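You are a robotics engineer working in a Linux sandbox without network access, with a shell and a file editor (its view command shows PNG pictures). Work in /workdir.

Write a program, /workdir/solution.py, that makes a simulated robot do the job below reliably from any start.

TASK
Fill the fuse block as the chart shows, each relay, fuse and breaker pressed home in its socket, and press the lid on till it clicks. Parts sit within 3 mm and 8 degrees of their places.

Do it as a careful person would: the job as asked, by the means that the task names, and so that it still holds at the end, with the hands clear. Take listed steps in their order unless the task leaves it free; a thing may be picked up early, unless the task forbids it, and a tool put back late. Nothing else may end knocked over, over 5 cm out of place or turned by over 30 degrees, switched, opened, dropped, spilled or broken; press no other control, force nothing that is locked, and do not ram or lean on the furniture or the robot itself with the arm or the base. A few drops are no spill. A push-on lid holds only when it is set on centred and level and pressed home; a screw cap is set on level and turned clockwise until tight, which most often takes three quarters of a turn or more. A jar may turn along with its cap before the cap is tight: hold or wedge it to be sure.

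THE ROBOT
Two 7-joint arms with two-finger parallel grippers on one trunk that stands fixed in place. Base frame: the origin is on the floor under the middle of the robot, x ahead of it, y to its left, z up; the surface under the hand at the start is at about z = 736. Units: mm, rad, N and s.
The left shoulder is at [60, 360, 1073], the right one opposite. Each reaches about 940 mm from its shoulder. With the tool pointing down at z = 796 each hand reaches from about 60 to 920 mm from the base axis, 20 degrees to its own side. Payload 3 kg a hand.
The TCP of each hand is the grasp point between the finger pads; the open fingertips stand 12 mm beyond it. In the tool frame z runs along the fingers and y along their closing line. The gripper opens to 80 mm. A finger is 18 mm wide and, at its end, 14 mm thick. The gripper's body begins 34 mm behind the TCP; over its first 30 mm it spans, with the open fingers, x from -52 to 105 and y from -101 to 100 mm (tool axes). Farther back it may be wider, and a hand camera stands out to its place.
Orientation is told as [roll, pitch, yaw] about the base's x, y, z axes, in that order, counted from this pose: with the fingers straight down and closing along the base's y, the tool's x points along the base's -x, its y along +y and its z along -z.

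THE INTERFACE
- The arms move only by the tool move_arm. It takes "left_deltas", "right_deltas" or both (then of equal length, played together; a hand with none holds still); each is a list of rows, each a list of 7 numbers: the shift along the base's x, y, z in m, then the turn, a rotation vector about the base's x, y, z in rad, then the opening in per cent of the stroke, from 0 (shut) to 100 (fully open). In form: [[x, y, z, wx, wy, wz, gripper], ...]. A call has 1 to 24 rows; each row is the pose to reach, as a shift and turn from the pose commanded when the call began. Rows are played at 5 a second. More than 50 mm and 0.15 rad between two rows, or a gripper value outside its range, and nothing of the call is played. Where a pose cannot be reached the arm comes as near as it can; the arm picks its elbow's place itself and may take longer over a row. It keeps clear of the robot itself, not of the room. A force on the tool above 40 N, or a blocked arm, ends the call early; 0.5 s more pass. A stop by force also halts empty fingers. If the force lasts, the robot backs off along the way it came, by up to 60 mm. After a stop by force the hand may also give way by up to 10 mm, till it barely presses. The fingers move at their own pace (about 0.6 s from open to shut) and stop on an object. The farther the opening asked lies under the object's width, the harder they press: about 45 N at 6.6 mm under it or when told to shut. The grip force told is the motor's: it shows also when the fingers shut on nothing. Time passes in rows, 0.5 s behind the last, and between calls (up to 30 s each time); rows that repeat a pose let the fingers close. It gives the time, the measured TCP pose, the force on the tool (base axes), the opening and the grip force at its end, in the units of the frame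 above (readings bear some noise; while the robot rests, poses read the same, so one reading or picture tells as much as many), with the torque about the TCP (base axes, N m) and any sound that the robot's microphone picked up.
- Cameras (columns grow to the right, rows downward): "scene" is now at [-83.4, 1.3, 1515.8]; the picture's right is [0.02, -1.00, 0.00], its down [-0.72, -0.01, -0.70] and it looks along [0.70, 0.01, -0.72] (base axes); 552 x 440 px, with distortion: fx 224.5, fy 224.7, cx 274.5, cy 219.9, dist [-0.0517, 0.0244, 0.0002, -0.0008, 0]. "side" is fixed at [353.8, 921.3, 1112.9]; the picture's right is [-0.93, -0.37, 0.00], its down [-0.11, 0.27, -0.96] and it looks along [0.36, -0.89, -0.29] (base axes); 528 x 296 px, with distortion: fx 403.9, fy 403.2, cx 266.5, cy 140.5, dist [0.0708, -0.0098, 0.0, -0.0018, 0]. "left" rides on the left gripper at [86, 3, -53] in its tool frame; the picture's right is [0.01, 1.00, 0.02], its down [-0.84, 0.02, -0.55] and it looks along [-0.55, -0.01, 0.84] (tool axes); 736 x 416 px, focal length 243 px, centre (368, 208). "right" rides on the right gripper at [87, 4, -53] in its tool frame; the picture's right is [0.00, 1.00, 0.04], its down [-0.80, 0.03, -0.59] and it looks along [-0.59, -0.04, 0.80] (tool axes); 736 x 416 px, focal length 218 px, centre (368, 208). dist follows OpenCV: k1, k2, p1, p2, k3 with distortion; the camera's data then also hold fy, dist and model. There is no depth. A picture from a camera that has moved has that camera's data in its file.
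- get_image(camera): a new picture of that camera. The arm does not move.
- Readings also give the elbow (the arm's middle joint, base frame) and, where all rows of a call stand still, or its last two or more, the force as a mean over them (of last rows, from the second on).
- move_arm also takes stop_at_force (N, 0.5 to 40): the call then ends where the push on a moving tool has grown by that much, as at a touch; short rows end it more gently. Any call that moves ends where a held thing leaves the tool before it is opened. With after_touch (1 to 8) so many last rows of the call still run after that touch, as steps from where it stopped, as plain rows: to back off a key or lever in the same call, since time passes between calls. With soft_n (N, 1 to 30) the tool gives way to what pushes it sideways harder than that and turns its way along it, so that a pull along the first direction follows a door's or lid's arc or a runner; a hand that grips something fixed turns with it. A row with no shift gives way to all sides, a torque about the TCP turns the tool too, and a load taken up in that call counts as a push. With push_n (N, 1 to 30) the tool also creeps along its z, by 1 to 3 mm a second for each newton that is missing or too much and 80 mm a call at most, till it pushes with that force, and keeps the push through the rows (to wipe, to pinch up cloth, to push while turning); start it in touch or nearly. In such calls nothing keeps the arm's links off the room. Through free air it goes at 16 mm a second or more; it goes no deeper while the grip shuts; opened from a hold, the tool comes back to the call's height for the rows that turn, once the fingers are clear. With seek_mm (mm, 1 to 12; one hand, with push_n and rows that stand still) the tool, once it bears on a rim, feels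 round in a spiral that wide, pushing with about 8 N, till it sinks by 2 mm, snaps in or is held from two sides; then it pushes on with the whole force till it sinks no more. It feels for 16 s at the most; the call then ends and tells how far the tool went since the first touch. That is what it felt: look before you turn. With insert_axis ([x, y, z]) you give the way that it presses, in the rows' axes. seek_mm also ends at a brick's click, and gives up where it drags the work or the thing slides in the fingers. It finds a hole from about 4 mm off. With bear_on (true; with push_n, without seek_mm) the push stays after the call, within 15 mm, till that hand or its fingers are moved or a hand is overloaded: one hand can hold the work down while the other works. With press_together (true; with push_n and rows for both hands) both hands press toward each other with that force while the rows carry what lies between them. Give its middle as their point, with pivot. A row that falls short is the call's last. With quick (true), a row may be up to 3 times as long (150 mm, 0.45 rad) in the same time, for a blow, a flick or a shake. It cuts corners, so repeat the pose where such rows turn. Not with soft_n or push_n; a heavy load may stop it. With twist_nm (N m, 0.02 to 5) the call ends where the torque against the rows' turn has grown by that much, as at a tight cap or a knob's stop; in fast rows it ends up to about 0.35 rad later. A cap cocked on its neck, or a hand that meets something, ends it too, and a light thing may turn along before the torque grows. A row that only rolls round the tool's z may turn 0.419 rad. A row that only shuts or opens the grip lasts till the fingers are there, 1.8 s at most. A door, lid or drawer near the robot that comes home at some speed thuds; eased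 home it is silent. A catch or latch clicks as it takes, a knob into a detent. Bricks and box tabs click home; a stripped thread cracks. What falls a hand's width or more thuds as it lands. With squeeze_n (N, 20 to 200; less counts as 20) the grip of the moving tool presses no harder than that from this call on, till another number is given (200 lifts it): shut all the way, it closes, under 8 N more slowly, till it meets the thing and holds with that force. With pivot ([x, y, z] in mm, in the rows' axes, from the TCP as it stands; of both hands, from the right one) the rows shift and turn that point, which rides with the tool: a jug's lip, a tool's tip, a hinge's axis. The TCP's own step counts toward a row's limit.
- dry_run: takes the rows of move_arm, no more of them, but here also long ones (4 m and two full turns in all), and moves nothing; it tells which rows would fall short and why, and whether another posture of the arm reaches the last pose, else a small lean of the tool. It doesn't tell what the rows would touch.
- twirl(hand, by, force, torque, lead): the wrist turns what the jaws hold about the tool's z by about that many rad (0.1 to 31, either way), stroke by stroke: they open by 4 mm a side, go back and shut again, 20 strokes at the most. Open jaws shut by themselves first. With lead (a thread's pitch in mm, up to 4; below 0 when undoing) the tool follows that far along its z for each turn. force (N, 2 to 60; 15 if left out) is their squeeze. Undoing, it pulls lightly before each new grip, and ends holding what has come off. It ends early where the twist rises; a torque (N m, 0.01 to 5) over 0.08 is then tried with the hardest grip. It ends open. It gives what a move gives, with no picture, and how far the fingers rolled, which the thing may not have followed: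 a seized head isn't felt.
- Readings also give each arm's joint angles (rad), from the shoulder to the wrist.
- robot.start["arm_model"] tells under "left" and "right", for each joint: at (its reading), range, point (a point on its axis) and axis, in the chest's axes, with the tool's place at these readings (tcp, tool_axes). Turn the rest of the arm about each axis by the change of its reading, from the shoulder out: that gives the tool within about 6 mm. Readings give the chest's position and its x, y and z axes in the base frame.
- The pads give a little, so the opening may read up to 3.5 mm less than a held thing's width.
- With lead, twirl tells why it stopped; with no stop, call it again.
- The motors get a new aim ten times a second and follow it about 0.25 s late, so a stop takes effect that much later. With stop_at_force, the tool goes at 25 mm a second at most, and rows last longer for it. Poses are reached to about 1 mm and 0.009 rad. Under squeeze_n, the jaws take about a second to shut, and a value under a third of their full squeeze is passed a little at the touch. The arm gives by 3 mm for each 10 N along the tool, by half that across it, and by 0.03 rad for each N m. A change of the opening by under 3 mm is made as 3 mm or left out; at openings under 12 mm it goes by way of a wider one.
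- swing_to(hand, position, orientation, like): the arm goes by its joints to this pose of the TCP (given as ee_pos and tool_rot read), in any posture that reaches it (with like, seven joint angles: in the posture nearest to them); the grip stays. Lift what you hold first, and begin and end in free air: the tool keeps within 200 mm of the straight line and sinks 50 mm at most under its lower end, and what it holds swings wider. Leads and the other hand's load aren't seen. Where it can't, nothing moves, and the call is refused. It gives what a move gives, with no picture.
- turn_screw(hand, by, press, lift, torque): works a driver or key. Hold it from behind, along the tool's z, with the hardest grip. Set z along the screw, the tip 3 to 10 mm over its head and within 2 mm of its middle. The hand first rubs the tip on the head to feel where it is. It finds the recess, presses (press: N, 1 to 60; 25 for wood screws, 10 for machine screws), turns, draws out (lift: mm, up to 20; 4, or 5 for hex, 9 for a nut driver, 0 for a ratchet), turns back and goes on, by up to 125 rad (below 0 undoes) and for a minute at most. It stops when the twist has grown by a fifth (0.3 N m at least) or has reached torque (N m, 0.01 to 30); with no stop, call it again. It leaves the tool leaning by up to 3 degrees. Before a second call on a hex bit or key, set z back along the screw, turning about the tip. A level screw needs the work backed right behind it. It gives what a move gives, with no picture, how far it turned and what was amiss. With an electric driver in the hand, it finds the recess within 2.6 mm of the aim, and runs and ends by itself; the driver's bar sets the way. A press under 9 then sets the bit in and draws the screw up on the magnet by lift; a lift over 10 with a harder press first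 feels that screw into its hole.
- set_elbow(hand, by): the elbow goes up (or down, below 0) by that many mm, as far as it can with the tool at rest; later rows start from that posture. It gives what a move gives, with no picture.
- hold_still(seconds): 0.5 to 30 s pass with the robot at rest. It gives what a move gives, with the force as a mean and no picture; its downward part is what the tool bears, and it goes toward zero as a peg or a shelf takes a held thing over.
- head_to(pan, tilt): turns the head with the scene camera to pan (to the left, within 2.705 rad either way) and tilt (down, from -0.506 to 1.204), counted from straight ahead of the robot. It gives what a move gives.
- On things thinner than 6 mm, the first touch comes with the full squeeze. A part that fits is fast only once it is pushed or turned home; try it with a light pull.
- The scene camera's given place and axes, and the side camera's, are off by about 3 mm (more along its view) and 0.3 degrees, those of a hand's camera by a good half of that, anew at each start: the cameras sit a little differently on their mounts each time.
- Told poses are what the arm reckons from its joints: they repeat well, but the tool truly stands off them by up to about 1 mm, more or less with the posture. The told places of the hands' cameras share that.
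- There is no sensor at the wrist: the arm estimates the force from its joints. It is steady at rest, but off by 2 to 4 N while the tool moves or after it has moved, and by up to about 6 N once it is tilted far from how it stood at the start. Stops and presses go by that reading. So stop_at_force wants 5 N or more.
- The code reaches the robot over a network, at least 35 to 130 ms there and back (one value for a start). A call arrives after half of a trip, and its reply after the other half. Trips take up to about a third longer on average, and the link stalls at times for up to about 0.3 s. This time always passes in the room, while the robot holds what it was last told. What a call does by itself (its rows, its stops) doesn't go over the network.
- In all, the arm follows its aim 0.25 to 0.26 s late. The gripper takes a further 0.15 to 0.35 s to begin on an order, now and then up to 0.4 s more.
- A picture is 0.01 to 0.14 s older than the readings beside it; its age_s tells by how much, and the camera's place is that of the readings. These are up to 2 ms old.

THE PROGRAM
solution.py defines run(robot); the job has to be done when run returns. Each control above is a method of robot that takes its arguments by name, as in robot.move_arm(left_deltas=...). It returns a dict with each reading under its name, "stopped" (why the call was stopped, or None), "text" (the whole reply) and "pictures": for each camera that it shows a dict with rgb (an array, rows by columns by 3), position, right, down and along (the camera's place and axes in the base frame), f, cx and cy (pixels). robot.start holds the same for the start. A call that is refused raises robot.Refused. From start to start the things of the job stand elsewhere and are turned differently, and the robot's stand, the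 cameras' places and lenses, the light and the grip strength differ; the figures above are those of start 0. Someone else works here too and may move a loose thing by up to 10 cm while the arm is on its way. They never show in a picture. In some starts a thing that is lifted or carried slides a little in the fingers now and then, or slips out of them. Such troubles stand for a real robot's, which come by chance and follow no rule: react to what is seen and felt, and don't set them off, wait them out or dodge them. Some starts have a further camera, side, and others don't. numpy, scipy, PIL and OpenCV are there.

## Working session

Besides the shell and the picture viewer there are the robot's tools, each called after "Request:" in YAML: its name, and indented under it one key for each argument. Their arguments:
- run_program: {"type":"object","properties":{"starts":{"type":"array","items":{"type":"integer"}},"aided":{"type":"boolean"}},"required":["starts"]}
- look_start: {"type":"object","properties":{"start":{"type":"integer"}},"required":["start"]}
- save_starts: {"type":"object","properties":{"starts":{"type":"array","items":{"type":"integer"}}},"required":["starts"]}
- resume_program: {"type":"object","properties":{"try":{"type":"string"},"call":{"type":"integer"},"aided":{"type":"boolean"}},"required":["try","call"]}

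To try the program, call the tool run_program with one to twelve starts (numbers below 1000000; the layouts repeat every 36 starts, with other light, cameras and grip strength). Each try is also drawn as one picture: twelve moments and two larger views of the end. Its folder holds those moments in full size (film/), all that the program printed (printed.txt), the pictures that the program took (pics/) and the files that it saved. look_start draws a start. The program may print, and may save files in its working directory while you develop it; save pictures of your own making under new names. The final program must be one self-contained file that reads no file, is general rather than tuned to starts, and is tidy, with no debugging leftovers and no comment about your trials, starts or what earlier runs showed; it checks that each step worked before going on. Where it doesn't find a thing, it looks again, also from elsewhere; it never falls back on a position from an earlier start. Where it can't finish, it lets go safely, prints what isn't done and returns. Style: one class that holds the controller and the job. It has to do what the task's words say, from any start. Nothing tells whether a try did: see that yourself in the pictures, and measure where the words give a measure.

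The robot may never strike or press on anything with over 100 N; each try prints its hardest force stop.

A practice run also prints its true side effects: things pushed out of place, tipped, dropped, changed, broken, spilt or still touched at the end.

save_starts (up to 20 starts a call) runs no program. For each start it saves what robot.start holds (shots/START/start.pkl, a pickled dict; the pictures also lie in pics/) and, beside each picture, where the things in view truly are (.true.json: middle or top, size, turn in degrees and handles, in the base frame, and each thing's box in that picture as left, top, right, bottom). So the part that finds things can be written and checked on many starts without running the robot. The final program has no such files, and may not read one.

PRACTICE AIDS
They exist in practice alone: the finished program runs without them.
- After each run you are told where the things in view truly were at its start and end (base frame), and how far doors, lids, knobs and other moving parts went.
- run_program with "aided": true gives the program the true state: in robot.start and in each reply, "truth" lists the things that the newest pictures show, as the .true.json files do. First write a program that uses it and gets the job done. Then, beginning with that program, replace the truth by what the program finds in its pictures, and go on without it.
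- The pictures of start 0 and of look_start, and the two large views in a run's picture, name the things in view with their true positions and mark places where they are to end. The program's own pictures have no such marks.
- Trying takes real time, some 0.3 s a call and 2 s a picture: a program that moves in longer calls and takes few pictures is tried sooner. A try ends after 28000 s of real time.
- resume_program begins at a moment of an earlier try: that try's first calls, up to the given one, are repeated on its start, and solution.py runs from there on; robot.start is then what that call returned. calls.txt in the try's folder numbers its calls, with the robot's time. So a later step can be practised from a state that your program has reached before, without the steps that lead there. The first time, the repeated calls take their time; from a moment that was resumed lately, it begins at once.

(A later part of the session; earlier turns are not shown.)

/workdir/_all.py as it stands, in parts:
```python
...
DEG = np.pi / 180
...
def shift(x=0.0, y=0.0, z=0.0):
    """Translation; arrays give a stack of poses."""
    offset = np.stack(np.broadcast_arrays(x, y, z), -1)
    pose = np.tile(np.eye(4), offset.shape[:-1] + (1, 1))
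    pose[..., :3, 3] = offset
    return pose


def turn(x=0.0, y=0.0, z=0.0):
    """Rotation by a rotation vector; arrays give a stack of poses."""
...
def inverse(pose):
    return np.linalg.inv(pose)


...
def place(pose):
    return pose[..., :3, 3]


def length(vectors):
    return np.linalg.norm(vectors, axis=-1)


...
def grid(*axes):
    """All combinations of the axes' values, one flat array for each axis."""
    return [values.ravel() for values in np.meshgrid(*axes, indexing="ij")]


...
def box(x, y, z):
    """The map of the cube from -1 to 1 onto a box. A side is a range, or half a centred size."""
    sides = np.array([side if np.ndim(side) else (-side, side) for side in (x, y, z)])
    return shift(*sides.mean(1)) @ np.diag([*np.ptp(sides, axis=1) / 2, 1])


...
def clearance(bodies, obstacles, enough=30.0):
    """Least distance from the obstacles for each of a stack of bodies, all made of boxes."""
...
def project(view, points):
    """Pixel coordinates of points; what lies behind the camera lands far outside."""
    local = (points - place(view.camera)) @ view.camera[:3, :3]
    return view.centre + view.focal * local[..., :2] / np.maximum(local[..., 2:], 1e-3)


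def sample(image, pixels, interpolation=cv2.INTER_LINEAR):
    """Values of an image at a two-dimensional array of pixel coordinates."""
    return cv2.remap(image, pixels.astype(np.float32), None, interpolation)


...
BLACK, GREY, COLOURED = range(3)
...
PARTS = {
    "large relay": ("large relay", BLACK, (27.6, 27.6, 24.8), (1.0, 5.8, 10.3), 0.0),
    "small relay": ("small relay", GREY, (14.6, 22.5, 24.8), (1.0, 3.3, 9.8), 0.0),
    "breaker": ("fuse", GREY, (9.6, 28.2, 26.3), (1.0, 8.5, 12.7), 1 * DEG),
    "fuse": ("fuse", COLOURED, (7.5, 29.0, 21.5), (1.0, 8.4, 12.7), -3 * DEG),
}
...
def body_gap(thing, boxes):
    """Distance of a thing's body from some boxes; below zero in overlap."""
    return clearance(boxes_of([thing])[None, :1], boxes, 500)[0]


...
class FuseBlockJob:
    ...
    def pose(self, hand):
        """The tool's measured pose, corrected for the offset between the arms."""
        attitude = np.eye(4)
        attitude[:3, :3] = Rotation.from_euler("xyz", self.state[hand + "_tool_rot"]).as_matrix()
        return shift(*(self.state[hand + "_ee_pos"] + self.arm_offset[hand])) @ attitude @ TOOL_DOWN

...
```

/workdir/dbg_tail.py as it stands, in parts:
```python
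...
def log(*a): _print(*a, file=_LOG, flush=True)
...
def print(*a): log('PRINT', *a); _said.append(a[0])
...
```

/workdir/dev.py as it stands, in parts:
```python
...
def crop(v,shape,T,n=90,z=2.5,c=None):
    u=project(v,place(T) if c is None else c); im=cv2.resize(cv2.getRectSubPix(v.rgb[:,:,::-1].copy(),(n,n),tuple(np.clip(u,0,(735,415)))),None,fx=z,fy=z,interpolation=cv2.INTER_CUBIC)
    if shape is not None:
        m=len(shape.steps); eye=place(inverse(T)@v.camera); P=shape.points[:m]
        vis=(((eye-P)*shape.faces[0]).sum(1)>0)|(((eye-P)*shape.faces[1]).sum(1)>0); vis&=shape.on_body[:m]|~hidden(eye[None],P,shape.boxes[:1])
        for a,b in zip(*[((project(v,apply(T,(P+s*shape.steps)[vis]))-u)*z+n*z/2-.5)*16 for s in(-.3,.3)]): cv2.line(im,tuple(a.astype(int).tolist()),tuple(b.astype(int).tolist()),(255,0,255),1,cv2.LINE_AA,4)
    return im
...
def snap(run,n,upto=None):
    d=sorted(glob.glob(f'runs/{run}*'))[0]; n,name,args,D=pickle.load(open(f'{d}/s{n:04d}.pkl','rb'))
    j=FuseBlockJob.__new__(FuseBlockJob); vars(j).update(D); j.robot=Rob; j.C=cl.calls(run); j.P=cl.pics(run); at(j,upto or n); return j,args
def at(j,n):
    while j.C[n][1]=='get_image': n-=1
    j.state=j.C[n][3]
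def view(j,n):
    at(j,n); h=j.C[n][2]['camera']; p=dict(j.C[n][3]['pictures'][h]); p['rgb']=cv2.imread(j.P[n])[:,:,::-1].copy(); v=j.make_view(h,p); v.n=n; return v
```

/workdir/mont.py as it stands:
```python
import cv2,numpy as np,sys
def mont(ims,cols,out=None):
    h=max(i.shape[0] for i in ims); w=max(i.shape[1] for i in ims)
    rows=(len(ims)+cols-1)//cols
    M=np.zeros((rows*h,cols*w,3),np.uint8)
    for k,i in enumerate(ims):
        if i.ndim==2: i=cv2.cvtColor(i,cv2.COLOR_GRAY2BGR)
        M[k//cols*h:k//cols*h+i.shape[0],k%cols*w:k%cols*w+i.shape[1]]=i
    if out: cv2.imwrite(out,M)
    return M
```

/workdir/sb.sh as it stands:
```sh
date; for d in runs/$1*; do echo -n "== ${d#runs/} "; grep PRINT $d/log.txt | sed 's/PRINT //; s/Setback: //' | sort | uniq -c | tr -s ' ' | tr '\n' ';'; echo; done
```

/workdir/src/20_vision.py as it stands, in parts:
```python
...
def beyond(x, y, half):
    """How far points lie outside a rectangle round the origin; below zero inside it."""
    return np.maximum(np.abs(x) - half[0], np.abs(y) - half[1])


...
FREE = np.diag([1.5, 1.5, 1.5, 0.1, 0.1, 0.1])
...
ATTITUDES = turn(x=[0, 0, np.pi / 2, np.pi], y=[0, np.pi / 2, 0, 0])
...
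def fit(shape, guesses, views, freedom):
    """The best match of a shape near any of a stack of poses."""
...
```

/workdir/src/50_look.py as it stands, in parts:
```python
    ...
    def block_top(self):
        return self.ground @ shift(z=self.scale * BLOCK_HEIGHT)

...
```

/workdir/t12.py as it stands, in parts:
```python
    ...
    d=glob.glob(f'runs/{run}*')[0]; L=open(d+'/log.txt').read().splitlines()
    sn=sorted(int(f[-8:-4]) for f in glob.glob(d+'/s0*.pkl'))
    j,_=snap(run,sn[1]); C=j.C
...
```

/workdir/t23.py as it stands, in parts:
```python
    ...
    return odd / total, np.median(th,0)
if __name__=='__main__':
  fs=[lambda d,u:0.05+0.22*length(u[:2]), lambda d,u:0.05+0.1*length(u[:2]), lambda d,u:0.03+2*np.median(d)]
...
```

Request:
run_program:
  starts: [11,12,13,15,17,18,20,26]
  aided: true

```text
start 11: the program ran to its end; ended at 2170 s after 1029 calls; force stops 1, the hardest at 40 N; side effects: none; picture: runs/026_start11/film.png
truly, at the start (base frame, mm): large relay middle [744.0, 60.0, 758.0], turned -160.0 degrees; large relay middle [447.0, 139.0, 758.0], turned 73.0 degrees; large relay middle [640.0, 250.0, 758.0], turned -6.0 degrees; small relay middle [409.0, 352.0, 752.0], turned 34.0 degrees; small relay middle [703.0, 160.0, 752.0], turned 22.0 degrees; small relay middle [571.0, 427.0, 752.0], turned -95.0 degrees; small relay middle [501.0, -105.0, 752.0], turned 82.0 degrees; red fuse middle [752.0, -14.0, 748.0], turned 127.0 degrees; green fuse middle [662.0, -255.0, 748.0], turned 83.0 degrees; blue fuse middle [509.0, -158.0, 748.0], turned 94.0 degrees; circuit breaker middle [496.0, -327.0, 750.0], turned -137.0 degrees; yellow fuse middle [495.0, 54.0, 748.0], turned 72.0 degrees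; orange fuse middle [791.0, -108.0, 748.0], turned -177.0 degrees; green fuse middle [655.0, -122.0, 748.0], turned -39.0 degrees; circuit breaker middle [719.0, -123.0, 750.0], turned 108.0 degrees; fuse block lid middle [751.0, -302.0, 773.0], turned -96.0 degrees
truly, at the end (base frame, mm): large relay middle [649.0, 93.0, 794.0], turned -87.0 degrees; large relay middle [560.0, 89.0, 794.0], turned 93.0 degrees; large relay middle [605.0, 91.0, 794.0], turned -87.0 degrees; small relay middle [592.0, 42.0, 795.0], turned 93.0 degrees; small relay middle [623.0, 44.0, 795.0], turned 93.0 degrees; small relay middle [560.0, 40.0, 795.0], turned 93.0 degrees; small relay middle [655.0, 45.0, 796.0], turned 93.0 degrees; red fuse middle [657.0, -11.0, 792.0], turned 93.0 degrees; green fuse middle [636.0, 16.0, 791.0], turned -99.0 degrees; blue fuse middle [594.0, -14.0, 792.0], turned 93.0 degrees; circuit breaker middle [563.0, -15.0, 795.0], turned 93.0 degrees; yellow fuse middle [659.0, -59.0, 792.0], turned 93.0 degrees; orange fuse middle [628.0, -61.0, 792.0], turned -87.0 degrees; green fuse middle [625.0, -12.0, 792.0], turned 93.0 degrees; circuit breaker middle [565.0, -64.0, 795.0], turned 93.0 degrees; fuse block lid middle [411.0, -300.0, 773.0], turned -90.0 degrees
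4 setbacks; Not in place:

start 12: the program ran to its end; ended at 2753 s after 1410 calls; force stops 2, the hardest at 40 N; side effects: none; picture: runs/026_start12/film.png
truly, at the start (base frame, mm): large relay middle [439.0, 116.0, 754.0], turned -47.0 degrees; large relay middle [732.0, 211.0, 754.0], turned -65.0 degrees; large relay middle [395.0, 278.0, 754.0], turned -62.0 degrees; small relay middle [428.0, 218.0, 748.0], turned -5.0 degrees; small relay middle [545.0, 152.0, 748.0], turned -83.0 degrees; small relay middle [469.0, -94.0, 748.0], turned 117.0 degrees; small relay middle [652.0, 265.0, 748.0], turned 20.0 degrees; red fuse middle [775.0, -344.0, 744.0], turned -53.0 degrees; green fuse middle [465.0, -9.0, 744.0], turned -7.0 degrees; blue fuse middle [647.0, -284.0, 744.0], turned -165.0 degrees; circuit breaker middle [624.0, 199.0, 746.0], turned -163.0 degrees; yellow fuse middle [412.0, -77.0, 744.0], turned -154.0 degrees; orange fuse middle [417.0, 11.0, 744.0], turned -56.0 degrees; green fuse middle [377.0, -278.0, 744.0], turned 117.0 degrees; circuit breaker middle [719.0, 52.0, 746.0], turned 164.0 degrees; fuse block lid middle [743.0, -200.0, 767.0], turned 105.0 degrees
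truly, at the end (base frame, mm): large relay middle [638.0, 97.0, 786.0], turned -86.0 degrees; large relay middle [597.0, 94.0, 787.0], turned 94.0 degrees; large relay middle [557.0, 91.0, 787.0], turned -86.0 degrees; small relay middle [557.0, 46.0, 787.0], turned -86.0 degrees; small relay middle [643.0, 53.0, 787.0], turned 94.0 degrees; small relay middle [614.0, 50.0, 787.0], turned 94.0 degrees; small relay middle [586.0, 49.0, 787.0], turned 94.0 degrees; red fuse middle [647.0, 2.0, 784.0], turned 94.0 degrees; green fuse middle [618.0, 0.0, 784.0], turned 94.0 degrees; blue fuse middle [589.0, -2.0, 784.0], turned -86.0 degrees; circuit breaker middle [561.0, -4.0, 787.0], turned 94.0 degrees; yellow fuse middle [650.0, -42.0, 784.0], turned -86.0 degrees; orange fuse middle [621.0, -44.0, 784.0], turned -86.0 degrees; green fuse middle [592.0, -46.0, 784.0], turned -86.0 degrees; circuit breaker middle [564.0, -48.0, 787.0], turned -86.0 degrees; fuse block lid middle [602.0, 25.0, 798.0], turned 94.0 degrees
11 setbacks; The block is filled and its lid is on.

start 13: the program ran to its end; ended at 3036 s after 1527 calls; force stops 0; side effects: none; picture: runs/026_start13/film.png
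truly, at the start (base frame, mm): large relay middle [824.0, 144.0, 749.0], turned 144.0 degrees; large relay middle [709.0, 365.0, 749.0], turned -19.0 degrees; large relay middle [734.0, 82.0, 749.0], turned -174.0 degrees; small relay middle [800.0, -24.0, 742.0], turned -32.0 degrees; small relay middle [527.0, 192.0, 742.0], turned 167.0 degrees; small relay middle [804.0, 281.0, 742.0], turned -117.0 degrees; small relay middle [809.0, 79.0, 742.0], turned 163.0 degrees; red fuse middle [842.0, -159.0, 738.0], turned -20.0 degrees; green fuse middle [466.0, -137.0, 738.0], turned 80.0 degrees; blue fuse middle [520.0, -419.0, 738.0], turned -94.0 degrees; circuit breaker middle [864.0, -23.0, 740.0], turned 24.0 degrees; yellow fuse middle [478.0, -49.0, 738.0], turned 174.0 degrees; orange fuse middle [490.0, -227.0, 738.0], turned -109.0 degrees; green fuse middle [563.0, 48.0, 738.0], turned 120.0 degrees; circuit breaker middle [676.0, -380.0, 740.0], turned 68.0 degrees; fuse block lid middle [848.0, -445.0, 763.0], turned -145.0 degrees
truly, at the end (base frame, mm): large relay middle [749.0, 12.0, 785.0], turned 82.0 degrees; large relay middle [658.0, 24.0, 785.0], turned -98.0 degrees; large relay middle [703.0, 18.0, 785.0], turned -98.0 degrees; small relay middle [745.0, -39.0, 786.0], turned 82.0 degrees; small relay middle [681.0, -30.0, 786.0], turned 82.0 degrees; small relay middle [648.0, -25.0, 786.0], turned -98.0 degrees; small relay middle [712.0, -34.0, 786.0], turned 82.0 degrees; red fuse middle [737.0, -94.0, 783.0], turned 82.0 degrees; green fuse middle [666.0, -134.0, 783.0], turned 82.0 degrees; blue fuse middle [673.0, -85.0, 783.0], turned -98.0 degrees; circuit breaker middle [712.0, -116.0, 798.0], turned -5.0 degrees; yellow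 fuse middle [730.0, -144.0, 783.0], turned 82.0 degrees; orange fuse middle [698.0, -139.0, 783.0], turned -98.0 degrees; green fuse middle [705.0, -89.0, 783.0], turned 82.0 degrees; circuit breaker middle [641.0, -81.0, 786.0], turned 82.0 degrees; fuse block lid middle [441.0, -299.0, 763.0], turned 89.0 degrees
19 setbacks; Not in place:

start 15: the program ran to its end; ended at 3257 s after 1628 calls; force stops 2, the hardest at 40 N; side effects: pdc breaker was dropped, not set down; picture: runs/026_start15/film.png
truly, at the start (base frame, mm): large relay middle [382.0, -75.0, 753.0], turned -153.0 degrees; large relay middle [490.0, -39.0, 753.0], turned -108.0 degrees; large relay middle [753.0, -86.0, 753.0], turned -128.0 degrees; small relay middle [675.0, 287.0, 747.0], turned -173.0 degrees; small relay middle [797.0, 84.0, 747.0], turned -25.0 degrees; small relay middle [548.0, 262.0, 747.0], turned 115.0 degrees; small relay middle [477.0, 189.0, 747.0], turned 22.0 degrees; red fuse middle [458.0, -269.0, 743.0], turned -140.0 degrees; green fuse middle [506.0, -497.0, 743.0], turned 53.0 degrees; blue fuse middle [801.0, -179.0, 743.0], turned -157.0 degrees; circuit breaker middle [462.0, -112.0, 745.0], turned -94.0 degrees; yellow fuse middle [518.0, -207.0, 743.0], turned -151.0 degrees; orange fuse middle [807.0, -104.0, 743.0], turned 170.0 degrees; green fuse middle [745.0, -154.0, 743.0], turned -120.0 degrees; circuit breaker middle [441.0, -175.0, 745.0], turned 3.0 degrees; fuse block lid middle [735.0, -382.0, 767.0], turned -100.0 degrees
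truly, at the end (base frame, mm): large relay middle [624.0, -61.0, 788.0], turned 91.0 degrees; large relay middle [581.0, -63.0, 789.0], turned 91.0 degrees; large relay middle [668.0, -60.0, 788.0], turned 91.0 degrees; small relay middle [580.0, -110.0, 789.0], turned -89.0 degrees; small relay middle [671.0, -107.0, 788.0], turned 92.0 degrees; small relay middle [610.0, -108.0, 788.0], turned 91.0 degrees; small relay middle [641.0, -107.0, 789.0], turned 91.0 degrees; red fuse middle [672.0, -160.0, 785.0], turned 91.0 degrees; green fuse middle [642.0, -161.0, 785.0], turned 91.0 degrees; blue fuse middle [592.0, -135.0, 784.0], turned 88.0 degrees; circuit breaker middle [581.0, -162.0, 788.0], turned 91.0 degrees; yellow fuse middle [674.0, -207.0, 785.0], turned 91.0 degrees; orange fuse middle [643.0, -208.0, 785.0], turned 91.0 degrees; green fuse middle [613.0, -209.0, 785.0], turned -89.0 degrees; circuit breaker middle [625.0, -100.0, 799.0], turned 91.0 degrees; fuse block lid middle [410.0, -274.0, 767.0], turned -90.0 degrees
10 setbacks; Not in place:

start 17: the program ran to its end; ended at 2914 s after 1435 calls; force stops 2, the hardest at 63 N; side effects: none; picture: runs/026_start17/film.png
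truly, at the start (base frame, mm): large relay middle [755.0, 211.0, 761.0], turned 76.0 degrees; large relay middle [530.0, 74.0, 761.0], turned -57.0 degrees; large relay middle [791.0, 54.0, 761.0], turned 177.0 degrees; small relay middle [504.0, 316.0, 755.0], turned -104.0 degrees; small relay middle [822.0, 114.0, 755.0], turned 22.0 degrees; small relay middle [535.0, 182.0, 755.0], turned 48.0 degrees; small relay middle [837.0, -25.0, 755.0], turned -165.0 degrees; red fuse middle [545.0, 9.0, 751.0], turned 1.0 degrees; green fuse middle [785.0, -23.0, 751.0], turned 73.0 degrees; blue fuse middle [591.0, -146.0, 751.0], turned -47.0 degrees; circuit breaker middle [614.0, -191.0, 753.0], turned 98.0 degrees; yellow fuse middle [818.0, -93.0, 751.0], turned 21.0 degrees; orange fuse middle [587.0, -59.0, 751.0], turned 171.0 degrees; green fuse middle [540.0, -288.0, 751.0], turned 163.0 degrees; circuit breaker middle [745.0, -145.0, 753.0], turned 58.0 degrees; fuse block lid middle [847.0, -337.0, 774.0], turned -159.0 degrees
truly, at the end (base frame, mm): large relay middle [679.0, 130.0, 794.0], turned 97.0 degrees; large relay middle [638.0, 125.0, 795.0], turned 97.0 degrees; large relay middle [720.0, 135.0, 795.0], turned -83.0 degrees; small relay middle [641.0, 81.0, 794.0], turned 97.0 degrees; small relay middle [699.0, 88.0, 794.0], turned 97.0 degrees; small relay middle [670.0, 85.0, 794.0], turned 97.0 degrees; small relay middle [727.0, 91.0, 795.0], turned 97.0 degrees; red fuse middle [664.0, 59.0, 790.0], turned 107.0 degrees; green fuse middle [705.0, 37.0, 792.0], turned 97.0 degrees; blue fuse middle [676.0, 34.0, 791.0], turned -83.0 degrees; circuit breaker middle [717.0, 122.0, 816.0], turned -139.0 degrees; yellow fuse middle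 [738.0, -3.0, 791.0], turned 97.0 degrees; orange fuse middle [710.0, -7.0, 791.0], turned 97.0 degrees; green fuse middle [681.0, -10.0, 791.0], turned 97.0 degrees; circuit breaker middle [647.0, 31.0, 793.0], turned 97.0 degrees; fuse block lid middle [510.0, -349.0, 774.0], turned 90.0 degrees
13 setbacks; Not in place:

start 18: the program ran to its end; ended at 2816 s after 1313 calls; force stops 0; side effects: none; picture: runs/026_start18/film.png
truly, at the start (base frame, mm): large relay middle [858.0, 128.0, 753.0], turned -152.0 degrees; large relay middle [811.0, -60.0, 753.0], turned 119.0 degrees; large relay middle [858.0, 15.0, 753.0], turned 172.0 degrees; small relay middle [655.0, 373.0, 746.0], turned 170.0 degrees; small relay middle [812.0, 274.0, 746.0], turned -161.0 degrees; small relay middle [478.0, 66.0, 746.0], turned -135.0 degrees; small relay middle [786.0, 103.0, 746.0], turned -109.0 degrees; red fuse middle [570.0, -403.0, 742.0], turned 6.0 degrees; green fuse middle [394.0, -115.0, 742.0], turned 94.0 degrees; blue fuse middle [749.0, -148.0, 742.0], turned -21.0 degrees; circuit breaker middle [650.0, -280.0, 744.0], turned -5.0 degrees; yellow fuse middle [812.0, -134.0, 742.0], turned 6.0 degrees; orange fuse middle [807.0, -193.0, 742.0], turned -34.0 degrees; green fuse middle [688.0, -217.0, 742.0], turned 4.0 degrees; circuit breaker middle [590.0, -139.0, 744.0], turned 168.0 degrees; fuse block lid middle [770.0, -408.0, 767.0], turned -169.0 degrees
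truly, at the end (base frame, mm): large relay middle [737.0, 43.0, 790.0], turned -101.0 degrees; large relay middle [692.0, 51.0, 790.0], turned 79.0 degrees; large relay middle [663.0, -33.0, 818.0], turned 148.0 degrees; small relay middle [668.0, 6.0, 790.0], turned 79.0 degrees; small relay middle [637.0, 12.0, 791.0], turned 79.0 degrees; small relay middle [699.0, 0.0, 790.0], turned 79.0 degrees; small relay middle [731.0, -7.0, 790.0], turned 79.0 degrees; red fuse middle [720.0, -61.0, 787.0], turned 79.0 degrees; green fuse middle [648.0, -97.0, 787.0], turned 79.0 degrees; blue fuse middle [657.0, -49.0, 787.0], turned 79.0 degrees; circuit breaker middle [616.0, -92.0, 790.0], turned 79.0 degrees; yellow fuse middle [711.0, -109.0, 787.0], turned 79.0 degrees; orange fuse middle [679.0, -104.0, 787.0], turned 79.0 degrees; green fuse middle [688.0, -55.0, 786.0], turned 79.0 degrees; circuit breaker middle [626.0, -43.0, 790.0], turned 79.0 degrees; fuse block lid middle [772.0, -411.0, 767.0], turned -170.0 degrees
13 setbacks; Not in place:

start 20: the program ran to its end; ended at 1903 s after 992 calls; force stops 1, the hardest at 40 N; side effects: none; picture: runs/026_start20/film.png
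truly, at the start (base frame, mm): large relay middle [487.0, -74.0, 757.0], turned 144.0 degrees; large relay middle [788.0, -35.0, 757.0], turned 139.0 degrees; large relay middle [729.0, 78.0, 757.0], turned -77.0 degrees; small relay middle [457.0, 170.0, 750.0], turned 104.0 degrees; small relay middle [791.0, 102.0, 750.0], turned 161.0 degrees; small relay middle [574.0, 328.0, 750.0], turned 75.0 degrees; small relay middle [467.0, 17.0, 750.0], turned 65.0 degrees; red fuse middle [462.0, -147.0, 747.0], turned 131.0 degrees; green fuse middle [730.0, -243.0, 747.0], turned 153.0 degrees; blue fuse middle [643.0, -383.0, 747.0], turned -64.0 degrees; circuit breaker middle [666.0, -310.0, 748.0], turned -31.0 degrees; yellow fuse middle [456.0, -282.0, 747.0], turned 29.0 degrees; orange fuse middle [382.0, -261.0, 747.0], turned -29.0 degrees; green fuse middle [481.0, -206.0, 747.0], turned -61.0 degrees; circuit breaker middle [548.0, -194.0, 748.0], turned -102.0 degrees; fuse block lid middle [787.0, -419.0, 771.0], turned 0.0 degrees
truly, at the end (base frame, mm): large relay middle [683.0, -19.0, 792.0], turned -98.0 degrees; large relay middle [596.0, -6.0, 792.0], turned -98.0 degrees; large relay middle [639.0, -12.0, 793.0], turned -98.0 degrees; small relay middle [648.0, -62.0, 793.0], turned 82.0 degrees; small relay middle [587.0, -53.0, 793.0], turned 82.0 degrees; small relay middle [617.0, -57.0, 793.0], turned 82.0 degrees; small relay middle [679.0, -66.0, 793.0], turned 82.0 degrees; red fuse middle [671.0, -120.0, 789.0], turned 82.0 degrees; blue fuse middle [610.0, -111.0, 790.0], turned 82.0 degrees; circuit breaker middle [579.0, -106.0, 792.0], turned 82.0 degrees; yellow fuse middle [664.0, -167.0, 789.0], turned 82.0 degrees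; orange fuse middle [633.0, -162.0, 790.0], turned -98.0 degrees; green fuse middle [603.0, -158.0, 790.0], turned 82.0 degrees; circuit breaker middle [572.0, -154.0, 792.0], turned 82.0 degrees; fuse block lid middle [629.0, -85.0, 804.0], turned 82.0 degrees
5 setbacks; The block is filled and its lid is on.

start 26: the program ran to its end; ended at 5351 s after 2864 calls; force stops 0; side effects: none; picture: runs/026_start26/film.png
truly, at the start (base frame, mm): large relay middle [860.0, -62.0, 750.0], turned 160.0 degrees; large relay middle [486.0, -123.0, 750.0], turned 29.0 degrees; large relay middle [614.0, 151.0, 750.0], turned 106.0 degrees; small relay middle [619.0, 222.0, 744.0], turned -39.0 degrees; small relay middle [559.0, -16.0, 744.0], turned -175.0 degrees; small relay middle [801.0, -42.0, 744.0], turned -76.0 degrees; small relay middle [864.0, 10.0, 744.0], turned -118.0 degrees; red fuse middle [475.0, -301.0, 740.0], turned -92.0 degrees; green fuse middle [419.0, -393.0, 740.0], turned 128.0 degrees; blue fuse middle [512.0, -230.0, 740.0], turned -59.0 degrees; circuit breaker middle [798.0, -366.0, 741.0], turned 156.0 degrees; yellow fuse middle [386.0, -226.0, 740.0], turned 24.0 degrees; orange fuse middle [576.0, -268.0, 740.0], turned -137.0 degrees; green fuse middle [791.0, -226.0, 740.0], turned 135.0 degrees; circuit breaker middle [443.0, -178.0, 741.0], turned 96.0 degrees; fuse block lid middle [731.0, -495.0, 764.0], turned -15.0 degrees
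truly, at the end (base frame, mm): large relay middle [733.0, -95.0, 786.0], turned 78.0 degrees; large relay middle [689.0, -85.0, 787.0], turned 78.0 degrees; large relay middle [692.0, -177.0, 797.0], turned -151.0 degrees; small relay middle [664.0, -129.0, 787.0], turned 77.0 degrees; small relay middle [694.0, -136.0, 787.0], turned 77.0 degrees; small relay middle [725.0, -143.0, 787.0], turned 78.0 degrees; small relay middle [701.0, -113.0, 807.0], turned 78.0 degrees; red fuse middle [713.0, -196.0, 783.0], turned 78.0 degrees; green fuse middle [473.0, -26.0, 751.0], turned 2.0 degrees; blue fuse middle [652.0, -183.0, 783.0], turned 78.0 degrees; circuit breaker middle [621.0, -176.0, 786.0], turned -102.0 degrees; yellow fuse middle [702.0, -243.0, 783.0], turned 78.0 degrees; orange fuse middle [672.0, -237.0, 783.0], turned 78.0 degrees; green fuse middle [512.0, 148.0, 751.0], turned -1.0 degrees; circuit breaker middle [611.0, -223.0, 786.0], turned -102.0 degrees; fuse block lid middle [411.0, -300.0, 764.0], turned -90.0 degrees
45 setbacks; Not in place:
```

```bash
cd /workdir && cat > sl2.py <<'E'
from dev import *
import re
N=0
for d in sorted(glob.glob('runs/02[0356]*')):
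    run=d[5:]; L=open(d+'/log.txt').read().splitlines(); S=sorted(glob.glob(d+'/s0*.pkl'))
    if len(S)<6: continue
    N+=1; j,_=snap(run,int(S[4][-8:-4])); o=[]; last=''
    for i,l in enumerate(L):
        if 'RAISED' in l and 'slipped' in l and 'RAISED' not in L[i-1] and not any('DROP' in x for x in L[i-4:i]):
            n=int(l.split('#')[1].split()[0]); h='left' if 'left hand' in l else 'right'; at(j,n)
            p=place(inverse(j.ground)@j.pose(h)); o.append(l.split()[2][:5]+str(p.round().astype(int)).replace('  ',' ')+('*' if beyond(p[0],p[1],(73,103))<0 else ''))
    if o: print(run,*o)
print(N)
E
python sl2.py; bash sb.sh 026
```

```text
020_start25 hand_[-243 -432 114]
020_start33 hand_[-166 -104 114] hand_[-130 257 115] press[-196  60 123]
020_start5 hand_[-322 -29 115] pick[ -43 -433  86] hand_[ -74 -419 115] hand_[-221 141 114]
023_start25 pick[153 306 99] advan[153 306 99] pick[-237 209 242] advan[-237 209 242] press[ -19 -342  52] advan[-237 208 242] lay_d[ 126 -294 161] advan[ 89 -239 205]
023_start33 pick[-211 210  88] advan[-211 210  88] pick[-219 -300 207] advan[-219 -300 207]
023_start5 pick[-204 -42  87] advan[-204 -42  87] hand_[-195 370 114] advan[-187 354  85] hand_[ -57 -429 115] advan[ -53 -417  86]
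023_start7 pick[147 88 91] advan[147 88 91] lay_d[-146 -132 114] advan[-136 -126  90] hand_[-238  2 114] advan[-220  -4  90]
025_start14 pick[ 123 -193  88] advan[ 123 -193  88] pick[ 206 -391 204] advan[ 206 -391 204]
025_start25 press[-181 -214 131] advan[-236 210 241] lay_d[123 168 114] advan[122 158 98] lay_d[ 82 279 114] advan[ 81 269 92] hand_[-223 -436 115] advan[-235 -426 104] hand_[-144 -253 114] advan[-188 -252  96]
025_start29 lay_d[-135 -37 114] advan[-125 -46  82] pick[-224 -328  91] advan[-224 -328  91] press[-185 -154 124] advan[-276 262 237]
026_start11 advan[-209 425 236] advan[-208 425 236]
026_start12 advan[-252 -439 240] advan[-253 -439 240] advan[-194 419 240] advan[-194 419 240] lay_d[168 32 115] advan[178 23 86] hand_[-209 -10 115] advan[-252 -439 241]
026_start13 hand_[ 141 -163 114] advan[ 132 -181  87] hand_[-218 106 116] advan[-206  97 109] advan[-378 440 246] hand_[-241 -26 115] advan[-216 -17  96] press[-195  5 131] advan[-258 -412 246] hand_[-118 -381 115] advan[-126 -365  85] advan[-378 440 247] advan[-378 440 246] advan[-378 440 246] pick[ 73 366 94] advan[ 73 366 94] press[-196  17 129] advan[-258 -412 246] hand_[-232  73 115] advan[-209  67 111]
026_start15 advan[-253 -289 242] advan[-171 -29  92] advan[-254 -290 242] advan[-205  20  92]
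026_start17 advan[-114 -189  86] advan[-362 -452 232] advan[-261 401 232] advan[-362 -453 232]
026_start18 hand_[-231 -270 115] advan[-203 -271  96] advan[-377 391 241] hand_[ 80 310 115] advan[ 94 312 85] advan[-217 -454 241] advan[-377 391 241] advan[-377 390 241] hand_[-216 -88 114] advan[-201 -57  89] lay_d[-174  15 113] advan[-377 391 241] pick[ 227 -374 201] advan[ 227 -374 201]
026_start20 advan[-317 477 237] advan[-199 -375 236] advan[-317 476 237] advan[ 46 -16 99]*
026_start26 enter[ 15 -29 126]* advan[-226 -329 244] lay_d[ 168 -169 113] advan[ 175 -183  89] advan[-205 101  93] advan[-414 511 244] pick[-414 511 244] advan[-414 511 244] advan[-227 -328 244] advan[-227 -329 244] press[-178  96 131] advan[-227 -329 244]
27
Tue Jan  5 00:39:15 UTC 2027
== 026_start11  1 Giving up: not every part could be found and fitted.; 1 Not in place: fuse, lid; 2 the fuse slipped out of the left hand.; 1 the left hand did not get hold of the large relay.;
== 026_start12  1 The block is filled and its lid is on.; 1 the breaker slipped out of the left hand.; 1 the fuse did not snap in.; 3 the fuse does not go in.; 2 the fuse slipped out of the left hand.; 2 the fuse slipped out of the right hand.; 1 the small relay does not go in.; 1 the small relay slipped out of the right hand.;
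== 026_start13  1 Giving up: not every part could be found and fitted.; 1 Not in place: breaker, lid; 1 the breaker slipped out of the right hand.; 1 the fuse cannot be reached.; 3 the fuse does not go in.; 4 the fuse slipped out of the left hand.; 1 the fuse slipped out of the right hand.; 1 the large relay does not go in.; 1 the large relay slipped out of the left hand.; 2 the large relay slipped out of the right hand.; 1 the right hand did not get the large relay from the other.; 2 the small relay slipped out of the left hand.; 1 the small relay slipped out of the right hand.;
== 026_start15  1 Giving up: not every part could be found and fitted.; 1 Not in place: fuse, breaker, lid; 1 the breaker slipped out of the right hand.; 1 the fuse did not snap in.; 4 the fuse does not go in.; 2 the fuse slipped out of the right hand.; 1 the small relay slipped out of the right hand.;
== 026_start17  1 Giving up: not every part could be found and fitted.; 1 Not in place: fuse, breaker, lid; 1 the breaker slipped out of the left hand.; 5 the fuse does not go in.; 2 the fuse sits badly in the left hand.; 1 the fuse sits badly in the right hand.; 3 the fuse slipped out of the right hand.;
== 026_start18  1 Giving up: not every part could be found and fitted.; 1 Not in place: large relay, lid; 1 the fingertips did not get onto the fuse.; 1 the fuse slipped out of the left hand.; 1 the fuse slipped out of the right hand.; 2 the large relay slipped out of the left hand.; 1 the large relay slipped out of the right hand.; 1 the left hand did not get hold of the fuse.; 1 the lid slipped out of the right hand.; 1 the right hand did not get hold of the small relay.; 2 the small relay slipped out of the left hand.; 1 the small relay slipped out of the right hand.;
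== 026_start20  1 The block is filled and its lid is on.; 1 the fingertips did not get onto the fuse.; 1 the fuse slipped out of the left hand.; 1 the small relay slipped out of the left hand.; 2 the small relay slipped out of the right hand.;
== 026_start26  1 Giving up: not every part could be found and fitted.; 1 Not in place: large relay, small relay, fuse, fuse, lid; 1 the breaker slipped out of the left hand.; 1 the breaker slipped out of the right hand.; 3 the fingertips did not get onto the small relay.; 24 the fuse does not go in.; 2 the fuse slipped out of the right hand.; 1 the large relay slipped out of the right hand.; 8 the left hand did not get hold of the small relay.; 1 the right hand did not get hold of the fuse.; 1 the small relay slipped out of the left hand.; 2 the small relay slipped out of the right hand.;
```

```bash
cd /workdir && cat > dr.py <<'E'
from dev import *
def drops(pat='026'):
  for d in sorted(glob.glob(f'runs/{pat}*')):
    run=d[5:]; L=open(d+'/log.txt').read().splitlines()
    for i,l in enumerate(L):
        if l.startswith('DROP'):
            k=next(k for k in range(i,len(L)) if ' attempt <' in L[k] and L[k+1].count(' inspect')); n=int(L[k].split('#')[1].split()[0])
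            j,a=snap(run,n); ns=[m for m in sorted(j.P) if m>n][:2]; V=[view(j,m) for m in ns]
            T=[t for m in ns for t in j.C[m][3]['truth'] if 'centre' in t and any(p in t['name'] for p in PARTS) and not any(p in t['name'] for p in('lid','holder','block','chart'))]
            S=[s for s in j.sockets if s.filled]
            loose={}
            for t in T:
                p=place(inverse(j.block_top())@shift(*t['centre']))
                if beyond(p[0],p[1],(80,110))<0 and p[2]>-10 and min(length(place(s.pose@shift(z=-s.shape.travel/2))-t['centre']) for s in S)>4: loose[t['name']+str(np.round(p/5))]=t
            yield run,n,j,a[0],V,list(loose.values()),L[k+1]
if __name__=='__main__':
  ims=[]
  for run,n,j,e,V,loose,line in drops():
    new=[t for t in loose if e.shape.name in t['name']]
    print(run[4:],n,e.shape.name,[(place(inverse(j.block_top())@shift(*t['centre'])).round().tolist(),t.get('tilt')) for t in new],len(loose))
    for t in new[:1]:
        im=np.hstack([crop(v,None,None,110,1.7,np.array(t['centre'],float)) for v in V]); cv2.putText(im,run[9:]+' '+str(n),(3,14),0,.5,(0,255,255)); ims.append(im)
  ims+=[ims[0]*0]*(-len(ims)%4)
  cv2.imwrite('v/a.png',np.vstack([np.hstack(ims[i:i+4]) for i in range(0,len(ims),4)]))
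E
python dr.py
```

```text
start11 375 fuse [] 0
start11 514 fuse [([31.0, 35.0, 16.0], 23)] 1
start12 334 small relay [] 0
start12 395 fuse [([-19.0, -41.0, 4.0], 87)] 1
start12 459 fuse [([-52.0, -27.0, 17.0], 5)] 1
start12 559 fuse [([-13.0, -13.0, 4.0], 87), ([-64.0, -27.0, 5.0], 75)] 2
start13 540 fuse [] 1
start13 871 fuse [] 0
start13 929 small relay [] 0
start13 1074 large relay [] 2
start15 498 small relay [([-32.0, -20.0, 18.0], 0)] 1
start15 542 breaker [([1.0, 19.0, 19.0], 18)] 2
start15 648 fuse [] 2
start15 892 fuse [] 2
start17 541 fuse [] 0
start17 577 fuse [] 0
start17 653 small relay [] 1
start17 761 fuse [([-19.0, -41.0, 3.0], 87)] 2
start18 489 fuse [([-6.0, -39.0, 4.0], 87)] 1
start18 712 fuse [] 0
start18 930 large relay [] 0
start18 966 large relay [([-13.0, -12.0, 36.0], 88)] 1
start20 480 fuse [] 0
start20 649 small relay [] 0
start20 731 small relay [([31.0, -27.0, 17.0], 0)] 1
start20 749 small relay [] 0
start26 509 small relay [] 0
start26 580 small relay [([17.0, 52.0, 29.0], 83)] 1
start26 630 large relay [([7.0, -28.0, 19.0], 180)] 2
start26 776 small relay [([17.0, 51.0, 29.0], 89)] 3
```

View /workdir/v/a.png

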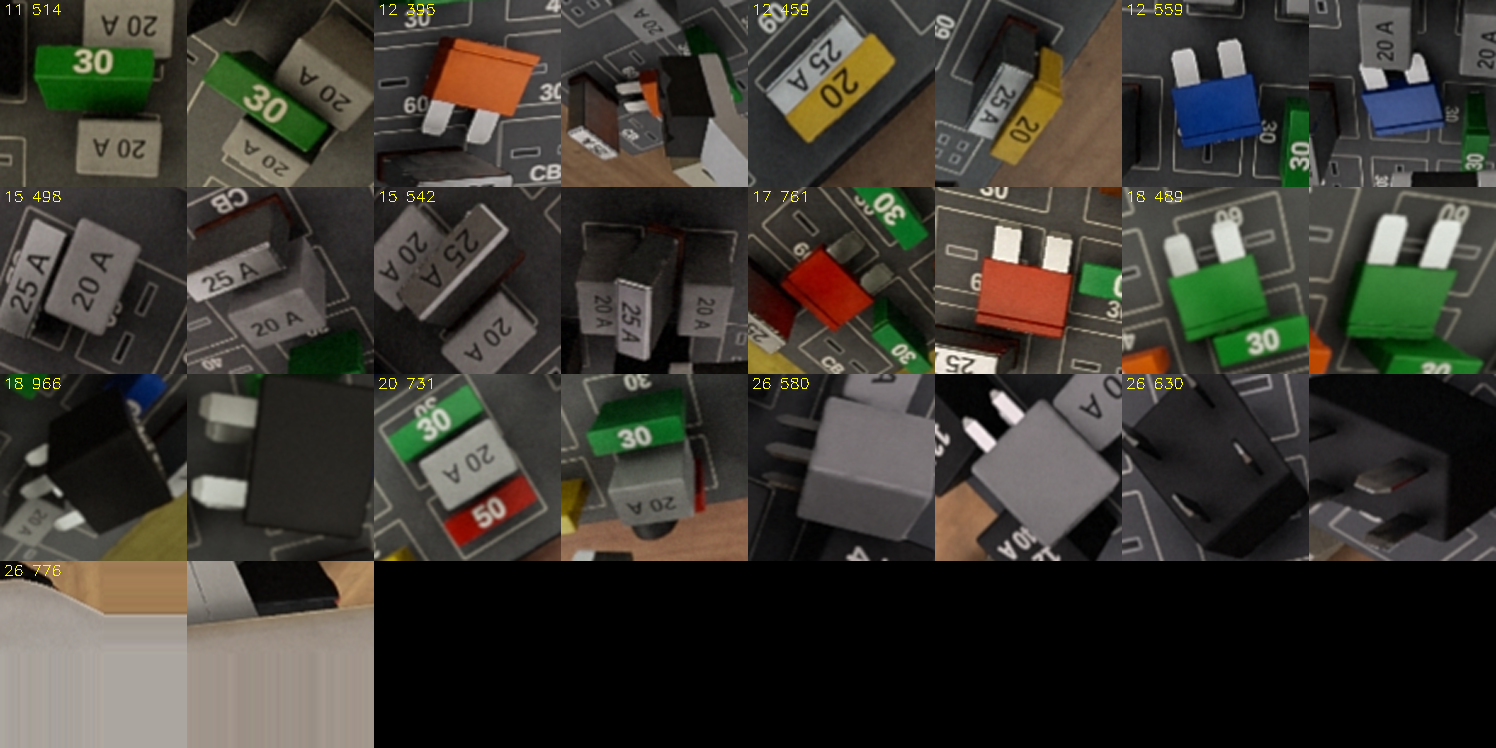

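```bash
cd /workdir && cat > t26.py <<'E'
from dr import *
def strays(self, views, shape):
    x, y, z = grid(np.arange(-76, 77, 4), np.arange(-108, 109, 4), np.arange(4, 45, 5))
    spots = self.block_top() @ shift(x, y, z)
    solids = self.solids()
    paint = 1
    for view in views:
        lighter = np.clip(3*np.exp(5 * view.colour[..., 2]) - 3, 0, 1) if shape.paint == GREY else 1
        image = cv2.blur(np.float32(view.paints[shape.paint] * lighter), (7, 7))
        paint = np.minimum(paint, sample(image, project(view, place(spots).reshape(-1, 9, 3))).ravel())
    spots = spots[paint > 0.5]
    room = clearance(spots[:, None] @ box(1, 1, 1), solids)
    spots = spots[(room > shape.half.min() - 3) & (room < 27)]
    tilts = (-0.4, 0, 0.4)
    roll, pitch, yaw = grid(tilts, tilts, np.arange(0, 180, 18) * DEG)
    attitudes = ((turn(roll, pitch) @ turn(z=yaw))[:, None] @ ATTITUDES[:3]).reshape(-1, 4, 4)
    out = []; n=len(spots)
    while len(spots):
        near = length(place(spots)[:, None] - place(spots)) < 12
        near = near[near.sum(1).argmax()]
        rough = fit(shape, spots[near][:, None] @ attitudes, views, FREE)
        spots = spots[~near]
        flips = turn(*np.pi/2*np.array(grid(range(4),[0],[0])))[:,None] @ turn(z=[0,np.pi/2])
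        flips = np.concatenate([flips.reshape(-1,4,4), turn(y=[np.pi/2,-np.pi/2])])
        m = fit(shape, rough.pose @ flips, views, FREE); m.gap = body_gap(m, solids); out.append(m)
        if len(out)>=12: break
    return sorted(out,key=lambda m:-m.score),n
if __name__=='__main__':
  ims=[]
  for i,(run,n,j,e,V,loose,line) in enumerate(drops()):
    new=[t for t in loose if e.shape.name in t['name']]
    if not new or n==776: continue
    t0=time.time(); M,ns=strays(j,V,e.shape); M=[m for m in M if m.gap>-3.5]
    print(run[4:],n,e.shape.name,ns,[(round(float(m.score),2),round(float(m.gap)),round(min(length(place(m.pose@shift(z=-m.shape.travel/2))-t['centre']) for t in new))) for m in M[:4]],round(time.time()-t0),flush=True)
    if M: ims.append(np.hstack([crop(v,e.shape,M[0].pose,110,1.7) for v in V]))
  ims+=[ims[0]*0]*(-len(ims)%4)
  cv2.imwrite('v/a.png',np.vstack([np.hstack(ims[i:i+4]) for i in range(0,len(ims),4)]))
E
timeout 570 python t26.py
```

```text
start11 514 fuse 240 [(0.63, 0, 4), (0.62, 0, 3), (0.62, 0, 3)] 3
start12 395 fuse 360 [(0.5, 1, 1), (0.3, 4, 22), (0.26, -1, 150), (0.18, 6, 144)] 3
start12 459 fuse 123 [(0.6, 0, 1), (0.59, 0, 2), (0.59, 0, 2), (0.49, 0, 3)] 2
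start12 559 fuse 915 [(0.78, -1, 1), (0.64, 0, 1), (0.38, 7, 11), (0.28, -3, 92)] 5
start15 498 small relay 122 [(0.4, 4, 33), (0.34, 0, 13), (0.29, -1, 3), (0.15, 13, 105)] 4
start15 542 breaker 259 [(0.41, 4, 55), (0.37, 23, 93), (0.36, 13, 115), (0.36, 6, 59)] 5
start17 761 fuse 3293 [(0.46, -3, 61), (0.43, 6, 47), (0.41, -3, 63), (0.37, 9, 84)] 10
start18 489 fuse 2369 [(0.81, -1, 0), (0.4, -3, 100), (0.39, 1, 86), (0.35, -3, 141)] 8
start18 966 large relay 526 [(0.59, -1, 1), (0.57, -1, 1), (0.29, -2, 22), (0.2, -3, 59)] 5
start20 731 small relay 288 [(0.62, 0, 10), (0.43, -1, 84), (0.41, 0, 82), (0.26, 2, 68)] 4
start26 580 small relay 172 [(0.53, -1, 2), (0.44, -3, 11), (0.39, 0, 17), (0.31, -2, 18)] 3
start26 630 large relay 393 [(0.41, -1, 2), (0.33, 0, 13), (0.25, -2, 85), (0.2, 5, 28)] 5
```

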